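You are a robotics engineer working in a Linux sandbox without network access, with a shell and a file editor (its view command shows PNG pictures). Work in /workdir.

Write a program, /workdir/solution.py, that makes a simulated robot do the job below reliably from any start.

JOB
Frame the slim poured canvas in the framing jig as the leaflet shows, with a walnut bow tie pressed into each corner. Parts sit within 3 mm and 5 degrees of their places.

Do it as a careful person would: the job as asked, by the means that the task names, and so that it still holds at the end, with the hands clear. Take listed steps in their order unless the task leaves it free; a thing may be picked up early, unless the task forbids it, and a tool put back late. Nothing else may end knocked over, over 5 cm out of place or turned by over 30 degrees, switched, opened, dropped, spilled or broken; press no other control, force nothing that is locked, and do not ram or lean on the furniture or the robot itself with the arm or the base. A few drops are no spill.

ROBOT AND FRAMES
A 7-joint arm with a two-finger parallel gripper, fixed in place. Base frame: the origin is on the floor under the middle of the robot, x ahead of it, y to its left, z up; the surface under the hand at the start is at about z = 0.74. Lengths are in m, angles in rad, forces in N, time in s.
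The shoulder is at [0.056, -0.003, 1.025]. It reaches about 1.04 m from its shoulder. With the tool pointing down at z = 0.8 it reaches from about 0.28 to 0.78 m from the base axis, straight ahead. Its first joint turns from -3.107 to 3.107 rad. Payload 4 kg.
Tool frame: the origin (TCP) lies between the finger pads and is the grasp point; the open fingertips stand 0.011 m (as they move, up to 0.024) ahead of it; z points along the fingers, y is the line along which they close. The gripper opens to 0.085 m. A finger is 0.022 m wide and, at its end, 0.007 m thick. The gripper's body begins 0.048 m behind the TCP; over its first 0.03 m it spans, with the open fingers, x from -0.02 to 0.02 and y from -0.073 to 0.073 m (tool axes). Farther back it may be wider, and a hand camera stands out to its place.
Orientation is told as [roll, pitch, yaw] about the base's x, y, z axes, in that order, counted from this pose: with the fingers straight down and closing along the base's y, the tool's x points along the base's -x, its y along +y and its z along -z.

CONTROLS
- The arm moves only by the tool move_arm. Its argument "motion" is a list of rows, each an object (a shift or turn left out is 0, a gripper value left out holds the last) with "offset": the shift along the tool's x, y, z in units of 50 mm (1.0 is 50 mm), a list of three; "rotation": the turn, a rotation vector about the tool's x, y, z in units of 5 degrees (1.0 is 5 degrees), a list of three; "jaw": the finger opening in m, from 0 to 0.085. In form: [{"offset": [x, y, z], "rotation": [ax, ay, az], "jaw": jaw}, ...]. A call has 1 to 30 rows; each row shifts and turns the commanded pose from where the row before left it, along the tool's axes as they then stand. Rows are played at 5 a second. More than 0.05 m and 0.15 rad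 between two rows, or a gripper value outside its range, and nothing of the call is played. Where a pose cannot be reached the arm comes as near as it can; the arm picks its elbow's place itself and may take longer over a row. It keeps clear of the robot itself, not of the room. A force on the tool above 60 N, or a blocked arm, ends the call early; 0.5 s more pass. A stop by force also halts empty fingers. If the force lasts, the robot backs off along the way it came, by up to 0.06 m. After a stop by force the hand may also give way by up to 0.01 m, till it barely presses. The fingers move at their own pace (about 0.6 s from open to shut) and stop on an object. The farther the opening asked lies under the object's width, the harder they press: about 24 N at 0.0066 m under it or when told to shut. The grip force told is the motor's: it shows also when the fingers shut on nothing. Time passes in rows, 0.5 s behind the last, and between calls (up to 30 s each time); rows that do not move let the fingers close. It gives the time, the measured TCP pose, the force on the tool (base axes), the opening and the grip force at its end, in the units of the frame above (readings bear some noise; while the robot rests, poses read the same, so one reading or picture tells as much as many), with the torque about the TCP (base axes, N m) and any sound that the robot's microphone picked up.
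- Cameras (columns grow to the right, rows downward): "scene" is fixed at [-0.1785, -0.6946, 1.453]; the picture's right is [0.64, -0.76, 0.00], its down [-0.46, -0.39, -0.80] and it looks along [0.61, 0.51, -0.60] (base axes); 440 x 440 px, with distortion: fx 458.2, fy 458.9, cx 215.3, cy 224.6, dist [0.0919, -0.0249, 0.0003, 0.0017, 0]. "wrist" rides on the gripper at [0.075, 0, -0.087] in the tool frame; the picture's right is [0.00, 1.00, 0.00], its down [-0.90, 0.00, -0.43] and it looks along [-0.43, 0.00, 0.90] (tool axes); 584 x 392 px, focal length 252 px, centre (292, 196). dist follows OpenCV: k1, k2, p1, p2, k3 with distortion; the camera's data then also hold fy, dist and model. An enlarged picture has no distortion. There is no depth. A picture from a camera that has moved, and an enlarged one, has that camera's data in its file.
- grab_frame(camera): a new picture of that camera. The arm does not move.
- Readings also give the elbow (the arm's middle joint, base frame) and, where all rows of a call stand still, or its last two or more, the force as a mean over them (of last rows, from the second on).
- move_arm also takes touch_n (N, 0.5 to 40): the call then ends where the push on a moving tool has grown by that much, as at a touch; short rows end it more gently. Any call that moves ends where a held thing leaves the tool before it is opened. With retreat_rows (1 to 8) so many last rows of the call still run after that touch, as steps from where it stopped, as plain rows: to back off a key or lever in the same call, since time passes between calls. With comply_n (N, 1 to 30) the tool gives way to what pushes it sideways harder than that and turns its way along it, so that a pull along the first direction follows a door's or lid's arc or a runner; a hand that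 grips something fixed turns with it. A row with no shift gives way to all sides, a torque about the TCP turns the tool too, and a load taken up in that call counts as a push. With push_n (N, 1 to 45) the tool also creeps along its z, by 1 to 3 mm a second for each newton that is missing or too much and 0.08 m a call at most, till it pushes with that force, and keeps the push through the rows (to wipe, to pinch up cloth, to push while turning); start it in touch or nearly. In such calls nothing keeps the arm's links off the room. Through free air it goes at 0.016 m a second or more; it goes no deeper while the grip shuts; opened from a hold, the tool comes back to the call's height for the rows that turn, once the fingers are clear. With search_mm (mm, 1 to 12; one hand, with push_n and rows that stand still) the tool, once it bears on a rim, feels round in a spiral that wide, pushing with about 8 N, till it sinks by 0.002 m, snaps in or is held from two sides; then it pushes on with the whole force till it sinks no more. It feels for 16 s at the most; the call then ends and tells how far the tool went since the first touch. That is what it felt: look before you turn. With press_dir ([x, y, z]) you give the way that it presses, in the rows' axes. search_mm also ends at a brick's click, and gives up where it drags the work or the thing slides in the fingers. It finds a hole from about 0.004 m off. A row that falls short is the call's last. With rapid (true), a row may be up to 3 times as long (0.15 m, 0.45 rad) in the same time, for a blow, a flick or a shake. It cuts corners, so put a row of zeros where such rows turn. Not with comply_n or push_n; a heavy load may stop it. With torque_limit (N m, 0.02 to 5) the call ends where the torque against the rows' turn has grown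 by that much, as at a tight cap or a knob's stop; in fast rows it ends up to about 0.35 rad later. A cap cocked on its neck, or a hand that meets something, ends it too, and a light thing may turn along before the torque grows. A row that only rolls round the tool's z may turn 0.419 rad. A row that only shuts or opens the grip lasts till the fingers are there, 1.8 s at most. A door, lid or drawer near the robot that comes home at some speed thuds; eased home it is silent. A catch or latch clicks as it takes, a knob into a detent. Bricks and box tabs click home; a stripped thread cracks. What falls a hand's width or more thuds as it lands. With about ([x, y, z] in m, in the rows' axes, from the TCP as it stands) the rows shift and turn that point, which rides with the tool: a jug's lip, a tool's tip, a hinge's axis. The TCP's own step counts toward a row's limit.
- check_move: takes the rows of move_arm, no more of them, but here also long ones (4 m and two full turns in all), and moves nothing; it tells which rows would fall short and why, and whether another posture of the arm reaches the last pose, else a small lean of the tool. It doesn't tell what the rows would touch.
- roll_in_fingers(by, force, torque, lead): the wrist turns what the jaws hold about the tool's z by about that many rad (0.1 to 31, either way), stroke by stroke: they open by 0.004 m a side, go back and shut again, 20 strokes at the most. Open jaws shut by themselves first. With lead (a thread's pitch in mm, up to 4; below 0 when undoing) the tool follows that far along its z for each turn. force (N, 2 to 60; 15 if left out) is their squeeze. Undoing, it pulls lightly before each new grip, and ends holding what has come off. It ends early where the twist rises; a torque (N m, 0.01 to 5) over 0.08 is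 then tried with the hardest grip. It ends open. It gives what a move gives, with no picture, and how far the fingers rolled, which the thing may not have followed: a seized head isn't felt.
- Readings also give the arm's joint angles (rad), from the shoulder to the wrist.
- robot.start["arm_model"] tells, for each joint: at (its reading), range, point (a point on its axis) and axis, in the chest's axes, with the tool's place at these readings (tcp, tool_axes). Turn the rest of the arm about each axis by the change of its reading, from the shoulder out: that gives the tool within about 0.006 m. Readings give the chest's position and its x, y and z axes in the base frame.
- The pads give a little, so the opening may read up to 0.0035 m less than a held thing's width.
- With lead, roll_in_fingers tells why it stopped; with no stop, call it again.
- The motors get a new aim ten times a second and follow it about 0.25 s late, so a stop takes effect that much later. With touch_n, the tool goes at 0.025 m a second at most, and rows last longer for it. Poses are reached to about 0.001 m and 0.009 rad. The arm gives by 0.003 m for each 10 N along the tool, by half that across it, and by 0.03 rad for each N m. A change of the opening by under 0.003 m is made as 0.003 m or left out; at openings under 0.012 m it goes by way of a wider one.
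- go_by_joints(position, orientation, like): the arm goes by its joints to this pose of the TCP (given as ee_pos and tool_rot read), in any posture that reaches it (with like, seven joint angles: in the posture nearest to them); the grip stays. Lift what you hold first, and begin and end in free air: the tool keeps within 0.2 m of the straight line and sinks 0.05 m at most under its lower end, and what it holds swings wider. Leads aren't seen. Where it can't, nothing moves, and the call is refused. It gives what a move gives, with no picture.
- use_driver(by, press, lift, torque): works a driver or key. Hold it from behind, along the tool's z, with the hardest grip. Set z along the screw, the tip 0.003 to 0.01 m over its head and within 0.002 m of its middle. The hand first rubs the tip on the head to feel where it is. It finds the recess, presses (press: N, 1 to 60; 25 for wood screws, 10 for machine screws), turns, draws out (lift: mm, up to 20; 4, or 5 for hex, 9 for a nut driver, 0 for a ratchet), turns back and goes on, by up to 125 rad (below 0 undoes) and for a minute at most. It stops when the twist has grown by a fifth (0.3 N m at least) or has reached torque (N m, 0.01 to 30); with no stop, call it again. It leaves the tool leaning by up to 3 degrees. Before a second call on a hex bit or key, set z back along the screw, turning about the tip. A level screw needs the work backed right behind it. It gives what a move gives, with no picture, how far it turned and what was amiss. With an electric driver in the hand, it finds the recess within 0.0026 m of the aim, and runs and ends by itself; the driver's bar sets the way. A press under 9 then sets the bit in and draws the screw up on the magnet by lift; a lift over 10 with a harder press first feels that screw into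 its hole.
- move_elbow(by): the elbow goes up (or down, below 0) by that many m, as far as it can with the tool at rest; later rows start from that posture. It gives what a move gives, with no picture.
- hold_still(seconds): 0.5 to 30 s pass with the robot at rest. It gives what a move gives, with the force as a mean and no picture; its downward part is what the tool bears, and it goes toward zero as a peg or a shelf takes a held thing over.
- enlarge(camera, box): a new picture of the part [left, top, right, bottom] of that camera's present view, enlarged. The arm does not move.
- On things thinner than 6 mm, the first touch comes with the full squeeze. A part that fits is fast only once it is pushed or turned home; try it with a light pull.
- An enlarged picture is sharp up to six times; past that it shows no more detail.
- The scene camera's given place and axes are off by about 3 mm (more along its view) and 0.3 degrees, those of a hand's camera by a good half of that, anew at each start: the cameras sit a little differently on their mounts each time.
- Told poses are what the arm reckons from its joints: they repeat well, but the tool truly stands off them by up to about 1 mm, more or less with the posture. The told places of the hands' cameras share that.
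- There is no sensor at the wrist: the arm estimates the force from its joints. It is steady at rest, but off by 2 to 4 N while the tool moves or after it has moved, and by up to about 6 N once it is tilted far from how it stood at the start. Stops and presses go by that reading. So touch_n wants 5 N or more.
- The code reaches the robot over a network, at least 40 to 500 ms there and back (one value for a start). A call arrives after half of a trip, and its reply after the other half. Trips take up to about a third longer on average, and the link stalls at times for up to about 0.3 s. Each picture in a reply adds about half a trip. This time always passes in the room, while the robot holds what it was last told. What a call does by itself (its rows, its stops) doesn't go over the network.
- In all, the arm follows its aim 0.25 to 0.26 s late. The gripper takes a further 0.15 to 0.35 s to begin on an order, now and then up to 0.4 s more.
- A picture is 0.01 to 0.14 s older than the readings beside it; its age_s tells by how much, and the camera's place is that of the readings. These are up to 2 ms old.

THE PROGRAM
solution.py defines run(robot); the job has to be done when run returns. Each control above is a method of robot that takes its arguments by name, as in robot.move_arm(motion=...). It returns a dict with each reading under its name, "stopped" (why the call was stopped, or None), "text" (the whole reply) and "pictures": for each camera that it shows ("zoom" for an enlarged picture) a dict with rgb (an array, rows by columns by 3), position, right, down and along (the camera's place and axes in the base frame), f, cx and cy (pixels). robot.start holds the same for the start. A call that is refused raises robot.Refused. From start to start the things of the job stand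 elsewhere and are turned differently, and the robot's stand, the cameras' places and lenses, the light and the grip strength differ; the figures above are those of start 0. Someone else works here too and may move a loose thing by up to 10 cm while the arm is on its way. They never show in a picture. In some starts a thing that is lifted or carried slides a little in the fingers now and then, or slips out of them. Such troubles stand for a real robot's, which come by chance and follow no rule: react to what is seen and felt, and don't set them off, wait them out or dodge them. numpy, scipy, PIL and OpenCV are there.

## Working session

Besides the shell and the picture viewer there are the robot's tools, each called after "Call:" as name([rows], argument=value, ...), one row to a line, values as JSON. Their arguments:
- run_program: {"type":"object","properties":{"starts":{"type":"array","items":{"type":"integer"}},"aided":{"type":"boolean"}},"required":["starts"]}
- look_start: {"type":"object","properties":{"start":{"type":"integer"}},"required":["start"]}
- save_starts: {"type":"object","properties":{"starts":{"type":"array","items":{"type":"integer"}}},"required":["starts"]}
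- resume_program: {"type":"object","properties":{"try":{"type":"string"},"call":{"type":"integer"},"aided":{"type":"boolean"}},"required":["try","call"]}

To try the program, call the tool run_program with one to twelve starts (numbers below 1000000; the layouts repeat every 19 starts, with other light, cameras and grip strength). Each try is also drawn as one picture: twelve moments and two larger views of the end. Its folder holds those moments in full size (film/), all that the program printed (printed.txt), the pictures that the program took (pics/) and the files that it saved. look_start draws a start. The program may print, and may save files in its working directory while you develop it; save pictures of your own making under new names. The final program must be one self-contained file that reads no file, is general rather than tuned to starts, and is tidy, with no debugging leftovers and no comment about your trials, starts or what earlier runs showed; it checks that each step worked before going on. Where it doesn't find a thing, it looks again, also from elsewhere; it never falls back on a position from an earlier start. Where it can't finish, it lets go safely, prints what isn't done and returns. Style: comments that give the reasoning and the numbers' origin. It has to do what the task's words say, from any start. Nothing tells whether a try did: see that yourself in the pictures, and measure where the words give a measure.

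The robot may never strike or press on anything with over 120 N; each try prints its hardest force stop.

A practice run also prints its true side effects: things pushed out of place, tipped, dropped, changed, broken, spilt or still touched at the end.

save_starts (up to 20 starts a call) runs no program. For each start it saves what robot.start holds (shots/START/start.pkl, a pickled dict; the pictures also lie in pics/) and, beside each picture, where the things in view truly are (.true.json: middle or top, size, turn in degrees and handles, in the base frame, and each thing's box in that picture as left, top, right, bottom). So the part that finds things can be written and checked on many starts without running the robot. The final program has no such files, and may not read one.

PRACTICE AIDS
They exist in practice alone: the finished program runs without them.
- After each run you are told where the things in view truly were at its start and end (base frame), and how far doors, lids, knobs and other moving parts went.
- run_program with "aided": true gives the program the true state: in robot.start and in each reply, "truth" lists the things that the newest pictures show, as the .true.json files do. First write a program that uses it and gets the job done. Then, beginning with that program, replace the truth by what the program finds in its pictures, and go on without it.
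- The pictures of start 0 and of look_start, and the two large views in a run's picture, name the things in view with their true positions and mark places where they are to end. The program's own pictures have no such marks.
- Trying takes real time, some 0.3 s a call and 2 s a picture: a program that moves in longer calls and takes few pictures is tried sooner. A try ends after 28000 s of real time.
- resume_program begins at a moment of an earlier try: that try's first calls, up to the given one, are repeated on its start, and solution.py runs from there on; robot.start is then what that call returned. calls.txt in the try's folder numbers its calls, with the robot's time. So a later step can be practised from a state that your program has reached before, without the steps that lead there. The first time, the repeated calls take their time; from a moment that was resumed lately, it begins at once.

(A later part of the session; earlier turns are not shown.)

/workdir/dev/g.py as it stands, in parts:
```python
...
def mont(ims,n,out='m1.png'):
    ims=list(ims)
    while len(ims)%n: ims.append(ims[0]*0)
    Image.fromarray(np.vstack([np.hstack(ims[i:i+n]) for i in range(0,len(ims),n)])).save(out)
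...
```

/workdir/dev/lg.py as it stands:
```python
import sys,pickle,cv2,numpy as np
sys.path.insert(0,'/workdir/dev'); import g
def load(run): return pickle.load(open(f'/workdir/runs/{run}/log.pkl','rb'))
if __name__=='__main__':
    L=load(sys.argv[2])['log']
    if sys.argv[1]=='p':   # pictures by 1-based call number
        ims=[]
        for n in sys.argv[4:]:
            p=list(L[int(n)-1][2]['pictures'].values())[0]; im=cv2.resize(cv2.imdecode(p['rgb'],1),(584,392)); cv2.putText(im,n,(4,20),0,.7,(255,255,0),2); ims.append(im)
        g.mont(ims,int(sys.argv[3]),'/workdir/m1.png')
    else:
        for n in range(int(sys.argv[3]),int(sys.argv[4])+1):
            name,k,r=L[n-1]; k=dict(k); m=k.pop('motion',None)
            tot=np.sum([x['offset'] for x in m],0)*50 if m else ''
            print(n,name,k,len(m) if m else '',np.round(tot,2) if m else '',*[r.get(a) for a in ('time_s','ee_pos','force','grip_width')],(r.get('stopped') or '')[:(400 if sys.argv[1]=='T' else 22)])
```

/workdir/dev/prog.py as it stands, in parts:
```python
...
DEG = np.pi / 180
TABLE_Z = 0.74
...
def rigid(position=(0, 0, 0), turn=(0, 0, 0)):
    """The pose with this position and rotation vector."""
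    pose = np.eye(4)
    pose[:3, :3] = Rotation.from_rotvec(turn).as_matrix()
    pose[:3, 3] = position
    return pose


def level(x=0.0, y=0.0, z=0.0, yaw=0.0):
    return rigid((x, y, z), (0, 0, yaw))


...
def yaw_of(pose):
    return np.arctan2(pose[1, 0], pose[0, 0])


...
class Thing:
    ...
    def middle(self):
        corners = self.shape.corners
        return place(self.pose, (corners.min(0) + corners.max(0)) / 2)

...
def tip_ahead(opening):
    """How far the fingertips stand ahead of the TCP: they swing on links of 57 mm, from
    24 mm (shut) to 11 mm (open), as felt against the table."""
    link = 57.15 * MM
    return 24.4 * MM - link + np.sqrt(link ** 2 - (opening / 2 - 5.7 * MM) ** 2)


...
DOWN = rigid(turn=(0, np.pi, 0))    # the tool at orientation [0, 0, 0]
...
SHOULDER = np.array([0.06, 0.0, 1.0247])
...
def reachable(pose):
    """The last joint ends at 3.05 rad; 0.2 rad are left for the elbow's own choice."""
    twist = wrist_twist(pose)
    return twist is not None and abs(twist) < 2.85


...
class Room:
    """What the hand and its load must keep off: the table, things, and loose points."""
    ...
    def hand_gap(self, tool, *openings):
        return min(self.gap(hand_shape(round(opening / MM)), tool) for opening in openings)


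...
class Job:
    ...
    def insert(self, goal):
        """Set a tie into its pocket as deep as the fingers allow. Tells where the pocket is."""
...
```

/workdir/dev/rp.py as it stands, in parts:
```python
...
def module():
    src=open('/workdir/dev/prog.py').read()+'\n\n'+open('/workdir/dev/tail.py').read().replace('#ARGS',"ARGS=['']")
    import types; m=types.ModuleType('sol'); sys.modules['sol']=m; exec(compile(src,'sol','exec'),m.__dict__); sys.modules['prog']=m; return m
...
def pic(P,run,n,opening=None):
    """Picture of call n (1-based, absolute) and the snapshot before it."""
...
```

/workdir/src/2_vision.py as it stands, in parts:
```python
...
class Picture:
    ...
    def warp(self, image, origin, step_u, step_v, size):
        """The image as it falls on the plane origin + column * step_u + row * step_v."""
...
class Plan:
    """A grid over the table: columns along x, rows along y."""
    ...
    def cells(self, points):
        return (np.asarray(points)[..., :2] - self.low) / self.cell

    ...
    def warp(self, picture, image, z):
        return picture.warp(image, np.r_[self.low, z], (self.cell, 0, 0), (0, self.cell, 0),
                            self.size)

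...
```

View /workdir/runs/022_start3/film.png

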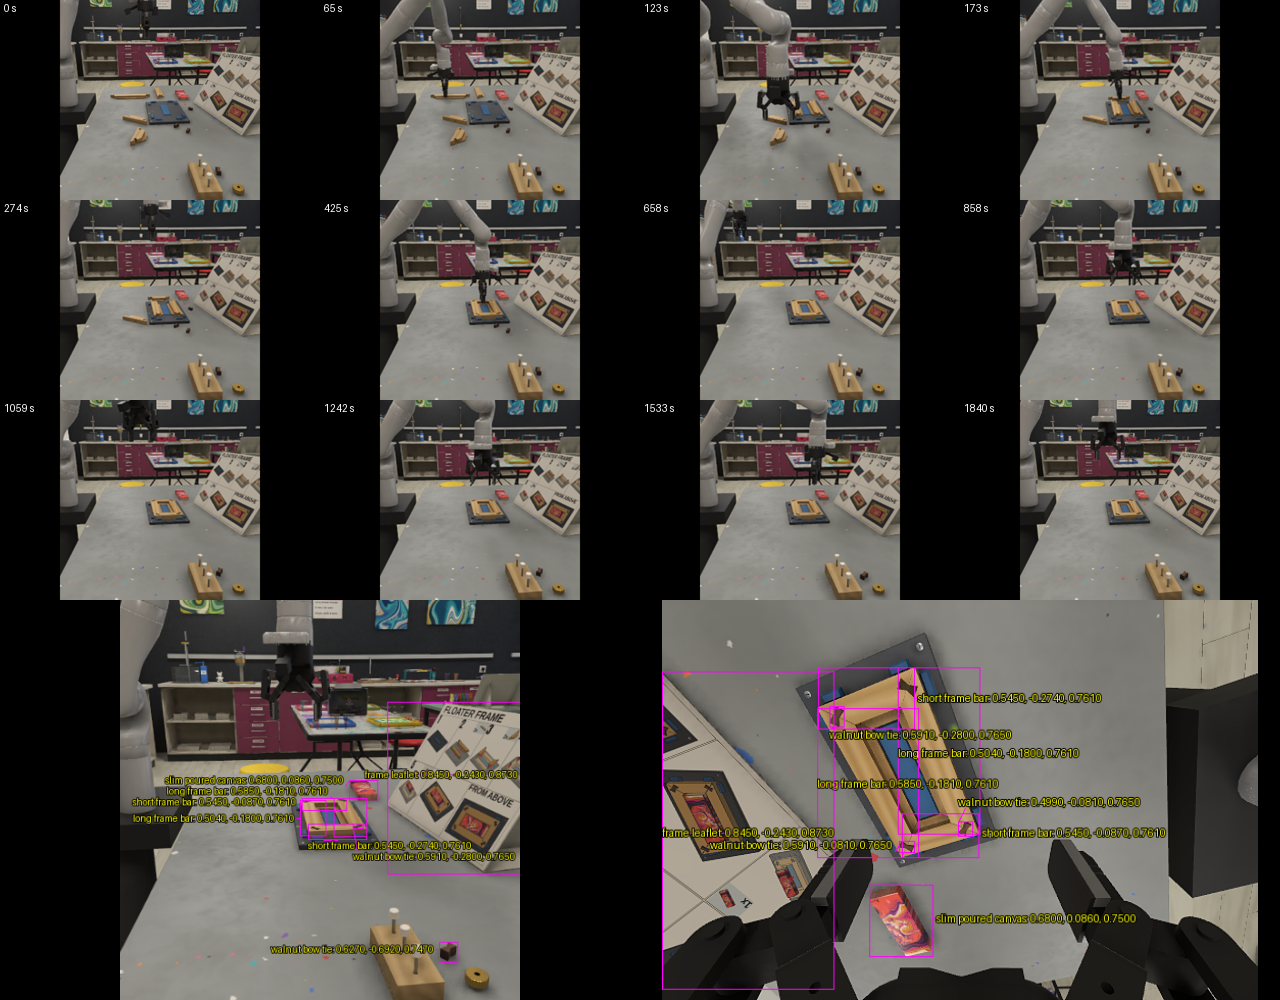

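```bash
cd /workdir && python dev/lg.py T 022_start3 69 97 | cut -c1-230; python dev/lg.py p 022_start3 2 46 62 71 78; cp m1.png m2.png; python dev/lg.py p 022_start3 2 385 388 803 806
```

```text
69 move_arm {} 3 [ -0.  -0. -50.] 130.4 [0.4143, -0.4391, 0.8218] [1.3, -0.5, -1.8] 0.0321 
70 move_arm {} 13 [ 286.97 -152.46   -0.54] 133.7 [0.5443, -0.0802, 0.8226] [2.4, -0.9, -0.5] 0.0321 
71 grab_frame {'camera': 'wrist'}   None None None None 
72 move_arm {} 3 [-1.32 -0.59 14.38] 135.4 [0.544, -0.079, 0.8077] [1.4, -0.4, -0.4] 0.0321 
73 move_arm {} 3 [ 0.24  0.37 -0.  ] 136.7 [0.5434, -0.0803, 0.8081] [1.9, 0.8, -1.0] 0.0321 
74 move_arm {} 3 [ 0.42 -0.46 -0.  ] 138.0 [0.5445, -0.0793, 0.8078] [0.2, 1.2, -1.3] 0.0321 
75 move_arm {'touch_n': 7} 3 [-0.65  1.27 29.  ] 139.5 [0.5433, -0.0783, 0.8014] [1.7, -1.2, 0.2] 0.0321 stopped in row 2: the force on the tool changed by as much as was asked; the commanded pose now lies on the row's line, as fa
76 move_arm {} 2 [ -0.01   0.   -12.43] 140.6 [0.5431, -0.0779, 0.8132] [2.6, 0.0, -3.1] 0.0321 
77 move_arm {} 2 [ 1.4   1.55 -8.63] 141.7 [0.5447, -0.0794, 0.8225] [1.3, 1.1, -2.1] 0.0321 
78 grab_frame {'camera': 'wrist'}   None None None None 
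79 move_arm {} 3 [-0.59  0.43 14.16] 143.4 [0.5445, -0.0791, 0.8075] [1.3, -0.4, -1.8] 0.0321 
80 move_arm {} 3 [-0.53  0.78 -0.01] 144.7 [0.5441, -0.0804, 0.8079] [0.8, 0.2, -1.6] 0.0321 
81 move_arm {} 3 [-0.07 -0.26 -0.  ] 145.9 [0.5441, -0.0795, 0.8079] [2.3, -0.4, -1.1] 0.0321 
82 move_arm {} 3 [-0.04  0.13 -0.  ] 147.2 [0.5439, -0.0797, 0.8076] [2.0, -1.6, -2.7] 0.0321 
83 move_arm {'touch_n': 9} 3 [ 0.31 -0.05 29.01] 148.7 [0.5443, -0.0794, 0.8011] [2.2, -0.8, -1.7] 0.0321 stopped in row 2: the force on the tool changed by as much as was asked; the commanded pose now lies on the row's line, as f
84 move_arm {} 2 [  0.14  -0.   -12.56] 149.8 [0.544, -0.0787, 0.814] [2.2, -1.0, -2.5] 0.0321 
85 move_arm {} 2 [ 0.69 -0.75 -8.13] 150.9 [0.5448, -0.0776, 0.8213] [0.8, -0.3, -2.1] 0.0321 
86 grab_frame {'camera': 'wrist'}   None None None None 
87 move_arm {} 3 [-1.61  0.67 13.98] 152.6 [0.5434, -0.0788, 0.8081] [-0.2, -0.6, -0.4] 0.0321 
88 move_arm {} 3 [ 0.03 -0.5   0.  ] 153.9 [0.5434, -0.0778, 0.8081] [1.0, -0.1, -1.7] 0.0321 
89 move_arm {} 3 [0.01 0.25 0.  ] 155.2 [0.5436, -0.0782, 0.8078] [2.7, -0.9, -0.9] 0.0321 
90 move_arm {'touch_n': 11} 3 [-1.3   2.15 28.97] 156.6 [0.5434, -0.0771, 0.8005] [2.7, 0.9, -2.0] 0.0321 stopped in row 2: the force on the tool changed by as much as was asked; the commanded pose now lies on the row's line, as f
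91 move_arm {} 2 [  0.55  -0.01 -12.78] 157.7 [0.5433, -0.0758, 0.8131] [3.7, 1.5, -1.0] 0.0321 
92 move_arm {} 2 [ 0.66  3.66 -8.19] 158.8 [0.5438, -0.0805, 0.8211] [2.6, 0.7, -2.4] 0.0321 
93 grab_frame {'camera': 'wrist'}   None None None None 
94 move_arm {} 3 [-1.43 -0.06 14.46] 160.5 [0.5431, -0.08, 0.8066] [2.0, 0.3, -1.3] 0.0321 
95 move_arm {} 3 [-0.24 -0.59 -0.02] 161.8 [0.5427, -0.0795, 0.8068] [1.5, -0.1, -1.9] 0.0321 
96 move_arm {'touch_n': 13} 3 [-1.99  1.86 28.93] 163.4 [0.5433, -0.0798, 0.7992] [2.2, 1.0, -1.1] 0.0321 stopped in row 3: the force on the tool changed by as much as was asked; the commanded pose now lies on the row's line, as f
97 move_arm {} 2 [  1.05  -0.04 -13.57] 164.5 [0.5426, -0.0805, 0.8133] [-0.3, -0.3, -0.8] 0.0321 
```

View /workdir/m2.png

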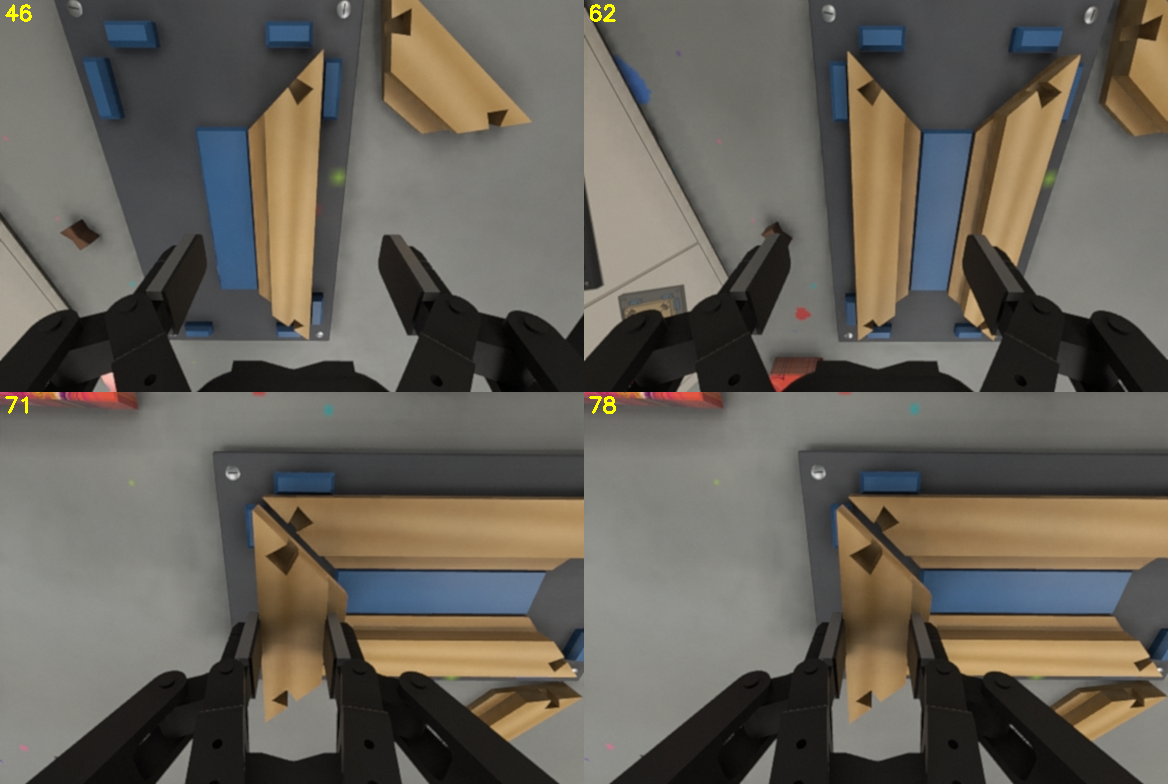

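View /workdir/m1.png

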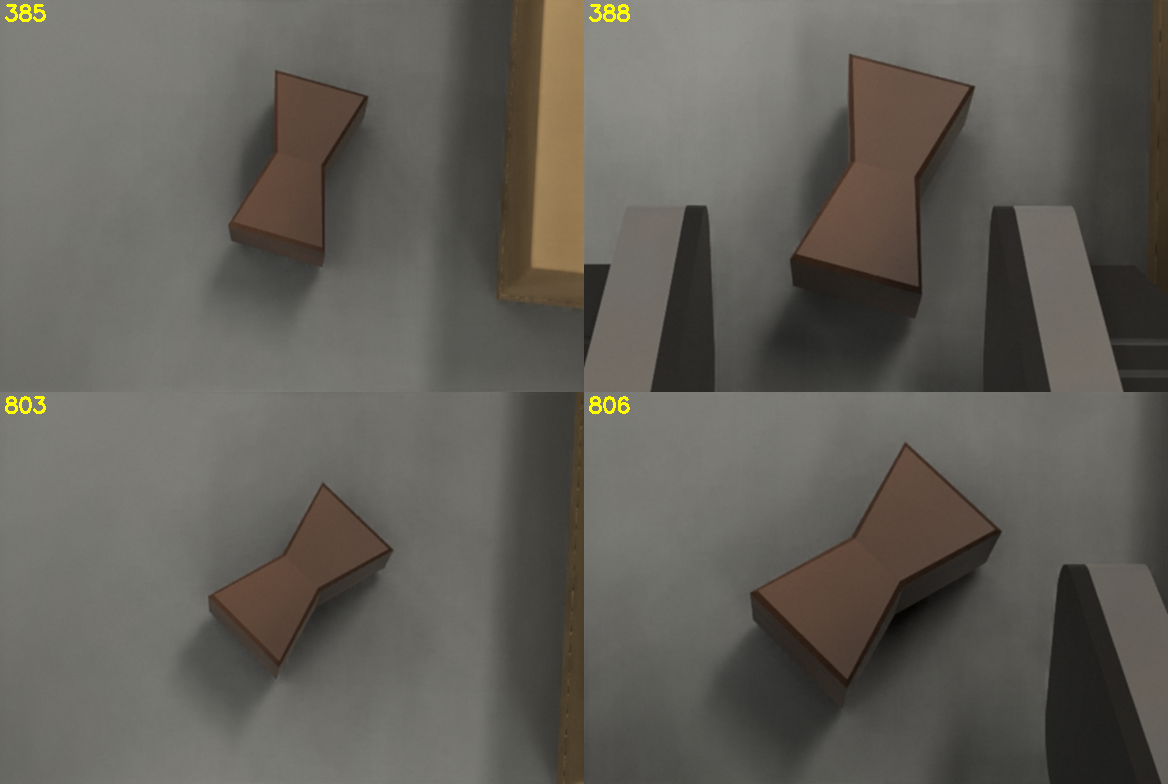

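```bash
cd /workdir && for s in 8 9 10 11 13; do echo == $s; grep -E "calib|laid|in jig|SURPR|shift|examine|guess|skew [1-9-]|lean [1-9]|down" runs/022_start$s/notes.txt | cut -c1-150; done
```

```text
== 8
27 calib [0.15 -2.34 -0.06 0.15 -0.77 -0.62] [545.28 -79.81] 90.07
40 laid [-0.04 0.29 -0.23 0.17 -0.09 0.04] [0.10 -0.50 1.70]
44 in jig long bar 1.00 1.00 239 [0.16 0.07 0.14 0.27 0.09 0.14]
58 laid [1.17 -0.45 -0.04 -0.26 -0.06 0.16] [1.00 1.30 2.10]
62 in jig long bar 0.98 1.00 239 [0.94 0.15 0.31 0.41 -0.19 0.18]
76 laid [-0.12 -0.53 5.62 -0.26 0.14 0.19] [-1.90 -2.60 1.20]
84 laid [-0.72 -0.90 5.78 0.02 0.19 0.22] [1.50 0.50 0.40]
90 laid [0.18 -2.41 8.27 -0.20 0.25 0.08] [1.60 -0.40 0.20]
98 laid [-0.05 -0.37 0.06 0.05 0.41 -0.11] [-1.20 -3.40 12.70]
102 in jig short bar 1.00 0.96 133 [0.09 -0.22 0.22 0.09 -0.91 -0.01]
115 laid [0.17 0.09 0.05 0.12 0.06 0.13] [1.20 0.10 0.70]
119 in jig short bar 0.95 0.99 130 [0.22 -0.02 0.07 0.14 -0.21 0.23]
196 MOVE bow tie None [732.99 -430.39 747.00] -> [615.82 -346.53] skew 0.00 lean 30.00 cost 1.50
205 down [0.98 -0.20 -0.22]
241 laid [-0.45 -1.09 -1.01 -0.10 0.22 0.08] [2.00 1.20 0.60]
245 in jig canvas 1.00 0.87 151 [-0.28 0.23 -0.13 0.06 -0.04 0.15]
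251 in jig canvas 0.99 0.89 341 [-0.26 0.17 0.12 -0.35 -0.11 0.37]
== 9
27 calib [0.41 0.63 -4.49 -1.11 4.28 2.02] [595.03 -29.79] 90.01
40 laid [1.10 -0.25 0.30 0.17 0.06 0.04] [1.10 -0.30 -0.10]
44 in jig long bar 0.99 1.00 223 [0.87 0.45 0.33 0.50 0.19 -0.25]
54 SURPRISE a part has slipped from the fingers
82 guess 0.86
88 examine long bar [633.03 -26.08 767.00] [632.16 -28.79 763.43] [-0.00 0.11 0.99] 89.51
88 MOVE long bar 0 [632.16 -28.79 763.43] -> [641.03 -29.78] skew 0.00 lean 6.25 cost 0.00
101 laid [0.41 0.56 0.43 -0.04 -0.25 0.10] [0.10 -0.60 0.80]
105 in jig long bar 0.99 1.00 221 [0.79 -0.11 0.33 0.46 -0.23 0.01]
111 in jig long bar 0.99 0.96 633 [0.72 0.15 0.37 -0.56 0.09 -0.26]
111 in jig long bar 0.99 1.00 698 [1.00 -0.41 0.46 0.45 -0.07 -0.03]
125 laid [0.48 0.61 0.33 -0.04 0.20 0.09] [-0.50 -2.50 2.00]
129 in jig short bar 0.94 0.97 127 [-0.49 -0.25 0.13 0.15 0.10 -0.09]
129 MOVE short bar None [754.40 -448.33 749.00] -> [619.29 -340.90] skew 0.00 lean 30.00 cost 2.27
138 down [-0.50 0.51 0.20]
147 SURPRISE a part has slipped from the fingers
175 in jig long bar 0.99 0.96 587 [1.07 0.04 0.27 -0.70 -0.07 -0.20]
175 in jig long bar 0.99 0.95 681 [0.11 -0.40 0.34 0.57 -0.03 -0.03]
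175 in jig short bar 0.99 0.91 299 [-0.90 -0.41 0.26 -0.10 0.14 -0.11]
189 laid [0.58 -2.65 17.61 0.17 -0.16 0.11] [-0.10 -1.80 -0.90]
197 laid [-0.60 -2.66 17.27 -0.39 0.32 0.26] [-0.30 -0.50 0.10]
205 laid [0.74 -1.33 0.76 -0.53 -0.41 -0.01] [-1.00 -0.70 2.40]
209 in jig short bar 0.97 0.99 129 [0.91 -0.34 0.16 0.10 -0.02 0.01]
217 shift ('short bar', 1) [-0.78 0.21 0.00]
357 laid [-0.61 -0.34 -0.24 0.14 0.19 0.09] [0.50 -0.80 1.40]
361 in jig canvas 1.00 0.89 123 [0.39 -0.34 -0.04 -0.02 0.37 0.15]
367 in jig canvas 0.99 0.89 333 [0.65 -0.12 0.01 -0.19 -0.09 0.08]
== 10
27 calib [1.03 -0.31 -0.35 0.34 3.87 1.54] [594.94 -129.41] 89.89
41 laid [0.52 0.35 0.37 -0.02 0.01 -0.03] [0.20 -0.40 0.70]
45 in jig long bar 0.98 1.00 242 [0.67 0.45 0.24 0.29 0.11 0.04]
60 laid [-0.02 -0.03 0.31 -0.02 0.03 0.18] [1.00 -1.80 0.60]
64 in jig long bar 0.99 1.00 248 [-0.17 0.10 0.29 0.52 -0.08 0.16]
75 laid [0.46 0.27 0.57 -0.02 -0.10 -0.17] [-0.70 -2.90 -0.20]
79 in jig short bar 0.94 0.99 138 [1.08 -0.14 0.15 0.25 -0.33 -0.09]
92 laid [0.21 -0.34 5.90 0.11 0.10 0.29] [0.10 -1.90 -0.30]
97 laid [0.40 -0.22 0.71 -0.17 0.20 0.31] [0.10 -1.30 -0.50]
101 in jig short bar 0.95 1.00 132 [-0.75 0.04 0.14 0.16 -0.14 0.19]
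109 shift ('short bar', 1) [0.88 0.86 0.00]
197 MOVE bow tie None [710.94 -403.13 747.00] -> [615.07 -347.75] skew 0.00 lean 15.00 cost 0.75
206 down [-0.38 -0.24 -0.07]
231 MOVE canvas None [787.35 235.57 750.00] -> [682.70 203.16] skew 0.00 lean 15.00 cost 0.75
240 down [-0.36 0.15 0.02]
255 laid [-0.44 -0.92 -0.60 -0.13 -0.02 -0.18] [-1.00 -2.00 4.00]
259 in jig canvas 1.00 0.94 153 [-0.55 -0.79 -0.25 0.45 -0.08 -0.19]
265 in jig canvas 0.98 0.92 412 [-0.65 -0.95 0.17 -0.39 -0.03 -0.26]
== 11
27 calib [-2.70 0.81 2.91 -0.47 0.42 1.05] [595.21 -79.73] 90.13
39 laid [-0.40 -0.51 0.33 -0.12 -0.02 -0.10] [-0.40 0.10 3.00]
43 in jig long bar 0.99 1.00 250 [-0.37 0.05 0.28 0.44 0.13 -0.03]
55 laid [0.23 0.62 0.29 0.13 0.15 -0.15] [-0.20 0.20 1.10]
59 in jig long bar 0.99 1.00 234 [0.36 0.19 0.40 0.61 -0.18 -0.12]
73 laid [1.12 0.12 0.26 -0.08 -0.24 -0.07] [1.20 -0.40 2.70]
77 in jig short bar 0.99 0.94 137 [1.19 -0.27 0.18 0.20 -0.20 -0.01]
77 MOVE short bar None [727.55 -504.82 749.00] -> [611.10 -353.99] skew 15.00 lean 30.00 cost 3.25
86 down [-0.23 0.07 -0.12]
102 laid [-0.42 0.20 0.33 0.04 0.03 0.02] [0.20 -0.70 3.50]
106 in jig short bar 0.90 0.89 132 [-0.36 0.46 0.16 0.07 0.23 0.05]
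138 shift ('short bar', 0) [0.78 -0.03 -0.00]
225 MOVE canvas None [814.17 248.73 750.00] -> [682.21 204.63] skew 0.00 lean 15.00 cost 0.75
234 down [-0.93 0.15 -0.00]
250 laid [-0.16 -1.95 -0.57 -0.03 0.09 0.37] [-1.10 0.70 1.70]
254 in jig canvas 1.00 0.69 153 [-0.14 1.43 0.04 -0.27 -0.08 0.03]
260 in jig canvas 0.99 0.94 346 [-0.03 -2.09 -0.15 -0.00 -0.10 0.55]
== 13
27 calib [-0.72 -0.71 -0.75 -3.64 -2.08 -0.77] [545.24 -180.12] 90.12
31 SURPRISE the fingers met something
68 laid [0.03 0.04 0.56 0.13 0.10 -0.20] [0.00 0.50 0.40]
72 in jig long bar 0.98 1.00 234 [0.29 0.36 0.39 0.57 0.24 -0.14]
86 laid [-0.10 0.32 0.57 -0.00 -0.11 -0.02] [0.10 -0.40 0.50]
90 in jig long bar 0.96 1.00 237 [-0.65 -0.03 0.40 0.59 -0.23 0.04]
104 laid [-0.08 -0.22 0.40 -0.05 -0.22 -0.17] [-0.40 0.80 2.10]
108 in jig short bar 0.93 0.93 116 [-0.41 0.23 0.19 0.16 -0.58 -0.01]
108 MOVE short bar None [706.28 -537.77 749.00] -> [529.24 -456.99] skew -45.00 lean 30.00 cost 5.75
116 SURPRISE a part has slipped from the fingers
144 in jig long bar 0.98 0.94 567 [0.33 -0.04 0.35 -0.92 -0.01 -0.15]
144 in jig long bar 0.98 0.95 648 [-0.70 -0.38 0.31 0.42 -0.11 0.04]
144 in jig short bar 0.98 0.88 312 [-0.71 0.08 0.21 -0.21 -0.04 -0.00]
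144 MOVE short bar None [657.36 -508.04 749.00] -> [523.42 -462.89] skew 0.00 lean 15.00 cost 1.52
153 down [-0.43 0.31 0.07]
168 laid [0.77 -0.50 6.02 -0.02 -0.06 -0.16] [-0.80 1.40 2.80]
176 laid [0.92 -0.04 0.26 0.10 -0.06 -0.16] [-0.40 1.70 1.20]
180 in jig short bar 0.89 0.89 128 [1.47 -0.19 0.13 0.18 0.04 -0.02]
188 shift ('short bar', 1) [-1.31 0.65 0.00]
272 SURPRISE a part has slipped from the fingers
323 MOVE bow tie None [510.03 -652.93 747.00] -> [430.83 -539.91] skew 0.00 lean 15.00 cost 0.75
332 down [-0.33 -0.40 -0.27]
365 laid [0.36 0.07 -1.05 0.27 0.19 -0.23] [0.30 1.10 0.70]
369 in jig canvas 0.89 0.92 151 [0.11 -0.10 -0.25 -0.00 -0.20 -0.19]
375 in jig canvas 0.96 0.85 413 [0.32 -0.04 -0.07 -0.57 0.04 0.19]
```

```bash
cd /workdir && cat dev/rp.py dev/t_plan2.py; cat dev/g.py | head -60
```

```text
"""Offline replay helper: rp.replay(run, upto, hook) runs solution-like code on a log with patched functions."""
import sys,pickle,importlib.util,numpy as np,cv2
sys.path.insert(0,'/workdir/dev'); import g
def module():
    src=open('/workdir/dev/prog.py').read()+'\n\n'+open('/workdir/dev/tail.py').read().replace('#ARGS',"ARGS=['']")
    import types; m=types.ModuleType('sol'); sys.modules['sol']=m; exec(compile(src,'sol','exec'),m.__dict__); sys.modules['prog']=m; return m
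def replay(m,run,upto=None):
    old=pickle.load(open(f'/workdir/runs/{run}/log.pkl','rb'))
    m.run(None,old,upto or len(old['log'])); return m._lines
def pic(P,run,n,opening=None):
    """Picture of call n (1-based, absolute) and the snapshot before it."""
    import lg
    D=lg.load(run); S=pickle.load(open(f'/workdir/runs/{run}/snaps.pkl','rb')); base=D['snap'][1] if D.get('snap') else 0
    s=S[max([k for k in S if k<n and S[k]['camera'][2] is not None] or [min(k for k in S if S[k]['camera'][2] is not None)])]
    L=D['log']; p=dict(list(L[n-base-1][2]['pictures'].values())[0]); p['rgb']=cv2.imdecode(p['rgb'],1)
    if opening is None: opening=[r['grip_width'] for _,_,r in L[:n-base] if r.get('grip_width') is not None][-1]
    return P.Picture(p,P.Camera(*s['camera']),opening),s
import sys,time; sys.path.insert(0,'dev')
from t_find import *
import prog
ims=[]
for s in map(int,sys.argv[1:]):
    P=load(s); J=Job.__new__(Job); J.fitted={}; J.held=None
    J.jig,J.leaflet=find_jig(P),find_leaflet(P); J.loose=[]; J.loose=find_parts(P,KIT,J.things()); J.clutter=find_clutter(P,J.things())
    J.on_table=[q[:2] for t in J.things() for q in place(t.pose,t.shape.corners)]
    plan=Plan(*WORKSPACE,.003); im=np.dstack([sum(plan.warp(p,p.rgb[...,c]*p.clear,.75) for p in P)/np.maximum(.5,sum(plan.warp(p,p.clear,.75) for p in P)) for c in range(3)]).astype('u1').copy()
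    for c in plan.cells(J.clutter).round().astype(int): im[c[1],c[0]]=(255,0,255)
    o=[len(J.loose)]; t0=time.time()
    for kind in PLACES:
        for it in range(12):
            if not J.open_places(kind): break
            try: m=J.plan(kind)
            except Surprise as e: o.append(str(e)); break
            part=m.hold.part; J.loose.remove(part)
            if m.number is None:
                o.append(f"{part.kind} skew{m.hold.skew/DEG:.0f} lean{np.arccos(-m.hold.tool[2,2])/DEG:.0f} c{m.hold.cost:.1f}"); J.loose.append(Thing(part.kind,level(*m.goal[:2,3],TABLE_Z,yaw_of(m.goal))))
                cv2.arrowedLine(im,*[tuple(plan.cells(x).astype(int)) for x in (part.middle,m.goal[:3,3])],(255,255,0),1)
            else:
                if m.hold.cost>.8: o.append(f'({part.kind} c{m.hold.cost:.1f})')
                if not find_way(lifted(m.hold.tool,HOVER),lifted(m.goal,.038)@m.hold.grip.tool,Thing(kind,inv(m.hold.grip.tool)),J.room(),m.hold.grip.width): o.append('NOWAY '+kind)
                J.fitted[kind,m.number]=Thing(kind,m.goal)
    print(s,o,round(time.time()-t0),flush=True); ims.append(np.rot90(im[:, ::-1].transpose(1,0,2)[:, ::-1],0).copy())
g.mont(ims,3)
import numpy as np, cv2, pickle
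from scipy.spatial.transform import Rotation as Rot
from scipy.spatial import ConvexHull
from scipy import ndimage as ndi
from PIL import Image
np.set_printoptions(suppress=True,linewidth=200)
R0=np.diag([-1.,1,-1])
def cam(p):
    R=np.array([p['right'],p['down'],p['along']]).T
    U,_,V=np.linalg.svd(R); return U@V,np.array(p['position'],float)
def rect(p,z,x0,x1,y0,y1,res):
    R,t=cam(p)
    xs=np.arange(x1,x0,-res); ys=np.arange(y1,y0,-res)
    X=np.stack(np.broadcast_arrays(xs[:,None],ys[None,:],z),-1)
    c=(X-t)@R
    u=p['cx']+p['f']*c[...,0]/c[...,2]-.5; v=p['cy']+p['f']*c[...,1]/c[...,2]-.5
    return cv2.remap(p['rgb'],u.astype('f4'),v.astype('f4'),cv2.INTER_CUBIC)

def planes(V):
    eq=ConvexHull(V).equations
    return np.unique(np.round(eq,7),axis=0)
def hidden(P,eye,solids,eps=5e-5):
    out=np.zeros(len(P),bool); D=eye-P
    for eq in solids:
        a=P@eq[:,:3].T+eq[:,3]+eps; b=D@eq[:,:3].T
        with np.errstate(divide='ignore',invalid='ignore'): t=-a/b
        lo=np.where(b<0,t,0).max(1); hi=np.where(b>0,t,1).min(1)
        out|=np.maximum(lo,0)<np.minimum(hi,1)
    return out
def px(p,C): return np.stack([p['cx']-.5+p['f']*C[...,0]/C[...,2],p['cy']-.5+p['f']*C[...,1]/C[...,2]],-1)
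def ring(V): return [(V[i],V[(i+1)%len(V)]) for i in range(len(V))]
def devfit(model,camof,x0,views,sig,reaches=(8,5,3,2,1.5,1.5),step=6,draw=None):
    x=np.array(x0,float); sig=np.array(sig,float)
    ims=[p['rgb'].astype('f4') for p in views]
    for reach in reaches:
        E,S=model(x); obs=[]
        for k,p in enumerate(views):
            R,t=camof(x,k); U=px(p,(E-t)@R); L=np.linalg.norm(U[:,1]-U[:,0],axis=1)
            n=np.clip((L/step).astype(int),0,300); i=np.repeat(np.arange(len(E)),n); s=np.concatenate([(np.arange(m)+1)/(m+1) for m in n])
            P=E[i,0]+s[:,None]*(E[i,1]-E[i,0]); u=px(p,(P-t)@R); T=((U[:,1]-U[:,0])/L[:,None])[i]; N=T[:,::-1]*[1,-1]
            h,w=ims[k].shape[:2]
            ok=~hidden(P,t,S)&(u[:,0]>8)&(u[:,0]<w-9)&(u[:,1]>8)&(u[:,1]<h-9)
            i,s,u,T,N=i[ok],s[ok],u[ok],T[ok],N[ok]
            d=np.arange(-reach-4,reach+4.01,.5)
            G=u[:,None,None]+d[None,:,None,None]*N[:,None,None]+np.arange(-3,4)[None,None,:,None]*T[:,None,None]
            prof=cv2.remap(ims[k],G[...,0].reshape(len(u),-1).astype('f4'),G[...,1].reshape(len(u),-1).astype('f4'),cv2.INTER_LINEAR).reshape(len(u),len(d),7,3).mean(2)
            g=np.linalg.norm(ndi.gaussian_filter1d(prof,1.4,axis=1,order=1),axis=2)*2
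            pk=(g[:,1:-1]>g[:,:-2])&(g[:,1:-1]>=g[:,2:])&(abs(d[1:-1])<=reach)&(g[:,1:-1]>3)
            sc=np.where(pk,np.minimum(g[:,1:-1],15)*np.exp(-.5*(d[1:-1]/reach*1.5)**2),0); j=sc.argmax(1)+1; ok=sc.max(1)>0
            r=np.arange(len(u)); a,b,c=g[r,j-1],g[r,j],g[r,j+1]
            off=d[j]+.25*(a-c)/np.minimum(a-2*b+c,-1e-6)
            obs.append((i[ok],s[ok],(u+off[:,None]*N)[ok],N[ok],u[~ok]))
        def res(x):
            E,_=model(x,False); o=[]
            for k,(i,s,q,N,_) in enumerate(obs):
                R,t=camof(x,k); o.append(((px(views[k],(E[i,0]+s[:,None]*(E[i,1]-E[i,0])-t)@R)-q)*N).sum(1))
            return np.concatenate(o)
        r0=res(x); J=np.stack([(res(x+np.eye(len(x))[a]*1e-6)-r0)/1e-6 for a in range(len(x))],1)
        dx=np.zeros(len(x))
        for it in range(10):
```

```bash
cd /workdir && sed -n 1,12p runs/022_start13/notes.txt | cut -c1-200; python dev/lg.py T 022_start13 28 34 | cut -c1-200; grep -A8 "^108 MOVE" runs/022_start13/notes.txt | cut -c1-200; python dev/lg.py T 022_start13 109 118 | cut -c1-250; python dev/lg.py p 022_start13 2 29 110 113
```

```text
27 calib [-0.72 -0.71 -0.75 -3.64 -2.08 -0.77] [545.24 -180.12] 90.12
27 survey 18580 c[0.583 0.237] l[ 0.354 -0.118] l[0.373 0.072] s[ 0.706 -0.538] s[ 0.425 -0.336] b[ 0.392 -0.475] b[ 0.51  -0.653] b[ 0.532 -0.394] b[ 0.562 -0.346]
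27 MOVE long bar 1 [354.47 -118.16 749.00] -> [499.24 -180.22] skew 0.00 lean 0.00 cost 0.00
29 look long bar 1.00 313 [0.37 -0.72 0.11]
31 SURPRISE the fingers met something
53 survey 18045 c[0.583 0.237] l[0.373 0.072] l[ 0.36  -0.217] s[ 0.425 -0.337] s[ 0.706 -0.538] b[ 0.51  -0.654] b[ 0.392 -0.475] b[ 0.531 -0.394] b[ 0.562 -0.346]
53 MOVE long bar 1 [373.14 72.01 749.00] -> [499.24 -180.22] skew 0.00 lean 0.00 cost 0.00
55 look long bar 1.00 315 [0.91 1.24 0.17]
58 look long bar 0.99 236 [-0.17 -0.08 -0.01]
59 grip 32.10 [1.13 0.82 -0.24 -0.29 0.17 0.43]
63 held 1.00 185 [0.44 0.31 0.63 0.01 0.05 0.22]
68 laid [0.03 0.04 0.56 0.13 0.10 -0.20] [0.00 0.50 0.40]
28 move_arm {} 23 [-163.96   25.03   79.04] 57.5 [0.3473, -0.142, 0.8208] [1.4, -0.3, 0.9] 0.0853 
29 enlarge {'camera': 'wrist', 'box': [53, 33, 517, 345]}   None None None None 
30 move_arm {} 2 [ 0.37  0.67 10.  ] 58.8 [0.3467, -0.1424, 0.8112] [0.4, 0.0, 1.8] 0.0461 
31 move_arm {'touch_n': 6} 2 [ 0. -0. 40.] 61.1 [0.3472, -0.1426, 0.7788] [-0.1, 1.2, 1.6] 0.0463 stopped in row 2: the force on the tool changed by as much as was asked; the commanded pose now lies o
32 move_arm {} 1 [0. 0. 0.] 62.4 [0.3467, -0.1431, 0.7787] [0.3, 1.5, 1.6] 0.058 
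33 move_arm {} 3 [ -0.     0.   -46.21] 63.6 [0.3468, -0.1429, 0.8253] [1.0, -0.4, 0.6] 0.058 
34 move_arm {} 9 [  -0.    0. -255.] 66.0 [0.3468, -0.1423, 1.0811] [0.7, -0.2, 1.9] 0.0853 
108 MOVE short bar None [706.28 -537.77 749.00] -> [529.24 -456.99] skew -45.00 lean 30.00 cost 5.75
110 look short bar 1.00 379 [2.02 -0.18 -0.33]
113 look short bar 1.00 369 [-0.23 0.24 0.00]
114 grip 32.80 [1.14 1.76 -4.05 -0.33 0.37 0.08]
116 SURPRISE a part has slipped from the fingers
138 survey 16286 c[0.584 0.235] s[ 0.657 -0.508] b[ 0.56  -0.347] b[ 0.509 -0.654] b[ 0.53  -0.395] b[ 0.391 -0.477]
144 in jig long bar 0.98 0.94 567 [0.33 -0.04 0.35 -0.92 -0.01 -0.15]
144 in jig long bar 0.98 0.95 648 [-0.70 -0.38 0.31 0.42 -0.11 0.04]
144 in jig short bar 0.98 0.88 312 [-0.71 0.08 0.21 -0.21 -0.04 -0.00]
109 move_arm {} 17 [155.   448.32  34.36] 192.6 [0.689, -0.5334, 0.8228] [0.8, 1.1, 1.9] 0.0853 
110 enlarge {'camera': 'wrist', 'box': [171, 173, 384, 316]}   None None None None 
111 move_arm {} 2 [-6.35  1.23  7.88] 194.5 [0.6877, -0.5342, 0.8133] [0.8, 1.6, 1.6] 0.0812 
112 move_arm {'touch_n': 6} 2 [-20.    -0.    34.64] 196.7 [0.6876, -0.5343, 0.7729] [1.9, 1.5, 1.7] 0.0812 
113 enlarge {'camera': 'wrist', 'box': [129, 161, 416, 354]}   None None None None 
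114 move_arm {} 1 [ 0.  0. -0.] 198.8 [0.6875, -0.5358, 0.7779] [0.6, -0.3, 6.7] 0.0328 
115 move_arm {} 3 [ 25.    0.  -43.3] 200.1 [0.6878, -0.5339, 0.8235] [-0.2, 1.3, 1.2] 0.0323 
116 move_arm {} 7 [-151.89  -64.99  -92.93] 201.6 [0.5718, -0.4847, 0.8266] [1.1, 1.7, 1.9] 0.0 stopped in row 5: the held thing left the tool; the commanded pose is now the measured one
117 move_arm {} 1 [0. 0. 0.] 203.0 [0.5716, -0.4847, 0.8263] [0.5, 1.4, 1.1] 0.012 
118 move_arm {} 3 [0. 0. 0.] 204.3 [0.5716, -0.4847, 0.8263] [0.6, 1.4, 1.0] 0.012 
```

View /workdir/m1.png

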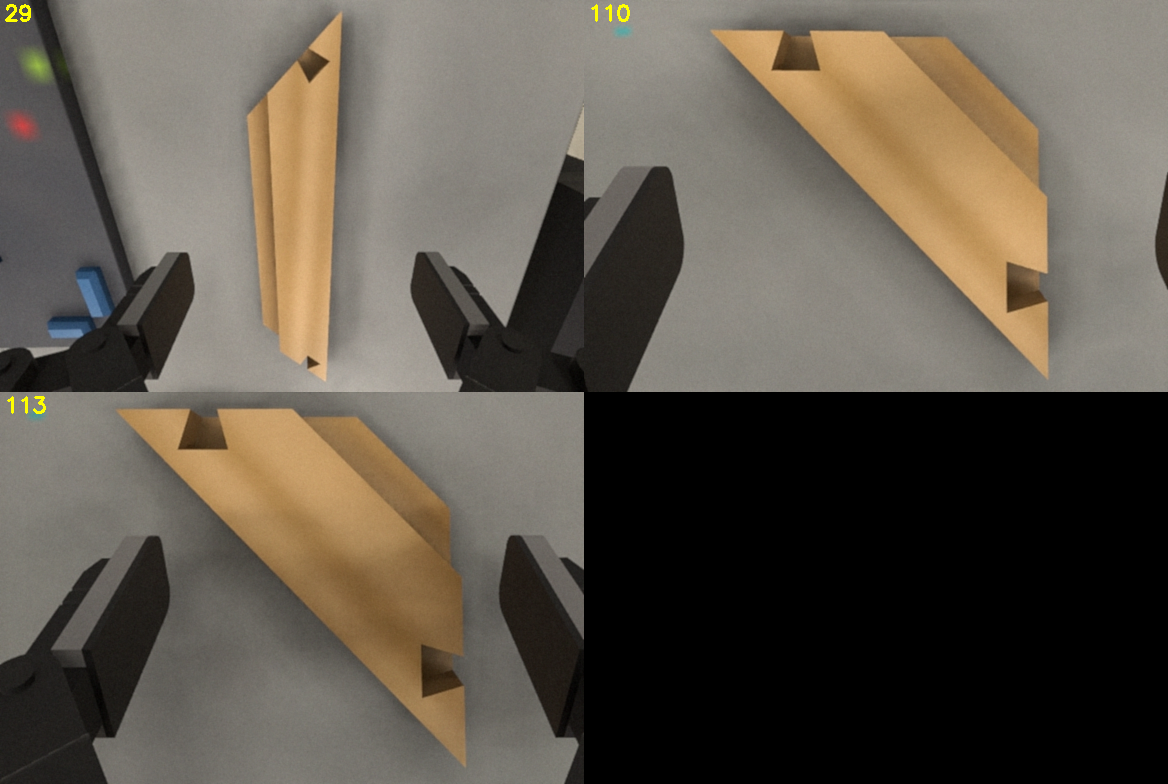

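```bash
cd /workdir && cat > dev/t_far.py <<'EOF'
import sys; sys.path.insert(0,'dev')
import rp,lg,g,numpy as np,pickle,cv2
P=rp.module(); globals().update({k:v for k,v in vars(P).items() if not k.startswith('_')})
S=pickle.load(open('runs/022_start3/snaps.pkl','rb')); s=S[383]
pics=[rp.pic(P,'022_start3',n)[0] for n in range(357,378) if lg.load('022_start3')['log'][n-1][0]=='grab_frame']
plan=Plan((.45,-.85),(.8,-.5),.0005)
ims=[np.dstack([plan.warp(p,p.rgb[...,c]*p.clear,.755) for c in range(3)]).astype('u1') for p in pics]
ims=[i for i in ims if (i.sum(2)>0).mean()>.6][:3]
im=ims[0].copy(); C=s['clutter']
for c,z in sorted(zip(plan.cells(C).round().astype(int).tolist(),C[:,2]),key=lambda a:a[1]):
    cv2.circle(im,tuple(c),2,(int((z-.74)/.08*255),0,255-int((z-.74)/.08*255)),-1)
tie=Thing(*s['loose'][-1]); cv2.circle(im,tuple(plan.cells(tie.middle).astype(int).tolist()),4,(0,255,0),-1)
d=(SHOULDER-tie.middle)[:2]; d/=norm(d); cv2.line(im,*[tuple(plan.cells(x).astype(int).tolist()) for x in (tie.middle[:2],tie.middle[:2]+d*.15)],(0,255,0),1)
g.mont([im]+ims,2)
print(tie.middle,yaw_of(tie.pose)/DEG,np.arctan2(-d[1],-d[0])/DEG)
room=Room([],C)
for az in range(-120,11,10):
    row=[]
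    for lean in (20,25,30,35,40,45,50):
        best=''
        # lower pad corner under the tie's middle
        R=level(yaw=az*DEG)@rigid(turn=(0,-lean*DEG,0))@DOWN
        tool=rigid(np.r_[tie.middle[:2],TABLE_Z+.002])@R@rigid((-.011 if R[2,0]>0 else .011,0,-tip_ahead(.02)))
        r=[reachable(tool@level(yaw=y)) for y in (0,np.pi)]
        gaps=[room.hand_gap(tool@level(yaw=y),.03,.02)*1e3 for y in (0,np.pi)]
        row.append('%s%s %3.0f %3.0f'%('R' if r[0] else '-','R' if r[1] else '-',*gaps))
    print(az,' | '.join(row))
EOF
python dev/t_far.py
```

```text
[ 0.61956687 -0.66882961  0.747     ] 78.83447622821271 -50.082937172016116
-120 -- -25 -25 | -- -25 -25 | -- -25 -25 | -- -25 -25 | -- -25 -25 | -- -25 -25 | -- -25 -25
-110 -- -25 -25 | -- -25 -25 | -- -25 -25 | -- -25 -25 | -- -25 -25 | -- -25 -25 | -- -25 -25
-100 -- -25 -25 | -- -25 -25 | -- -25 -25 | -- -25 -25 | -- -25 -25 | -- -25 -25 | -- -25 -25
-90 -- -25 -25 | -- -25 -25 | -- -25 -25 | -- -25 -25 | RR -25 -25 | RR -25 -25 | RR -25 -25
-80 -- -25 -25 | -- -25 -25 | RR -25 -25 | RR -25 -25 | RR -25 -25 | RR -25 -25 | RR -25 -25
-70 -- -25 -25 | -- -25 -25 | RR -25 -25 | RR -25 -25 | RR -25 -25 | RR -25 -25 | RR -25 -25
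-60 -- -25 -25 | -R -25 -25 | RR -25 -25 | RR -25 -25 | RR -25 -25 | -- -25 -25 | -- -25 -25
-50 -- -25 -25 | -R -25 -25 | -R -25 -25 | -R -25 -25 | -R -25 -25 | -- -25 -25 | -- -25 -25
-40 -- -25 -25 | -R -25 -25 | RR -25 -25 | RR -25 -25 | RR -25 -25 | -- -25 -25 | -- -25 -25
-30 -- -25 -25 | -- -25 -25 | RR -25 -25 | RR -25 -25 | RR -25 -25 | RR -25 -25 | RR -25 -25
-20 -- -25 -25 | -- -25 -25 | RR -25 -25 | RR -25 -25 | RR -25 -25 | RR -25 -25 | RR -25 -25
-10 -- -25 -25 | -- -25 -25 | -- -25 -25 | -- -25 -25 | RR -25 -25 | RR -25 -25 | RR -25 -25
0 -- -25 -25 | -- -25 -25 | -- -25 -25 | -- -25 -25 | -- -25 -25 | -- -25 -25 | -- -25 -25
10 -- -25 -25 | -- -25 -25 | -- -25 -25 | -- -25 -25 | -- -25 -25 | -- -25 -25 | -- -25 -25
```

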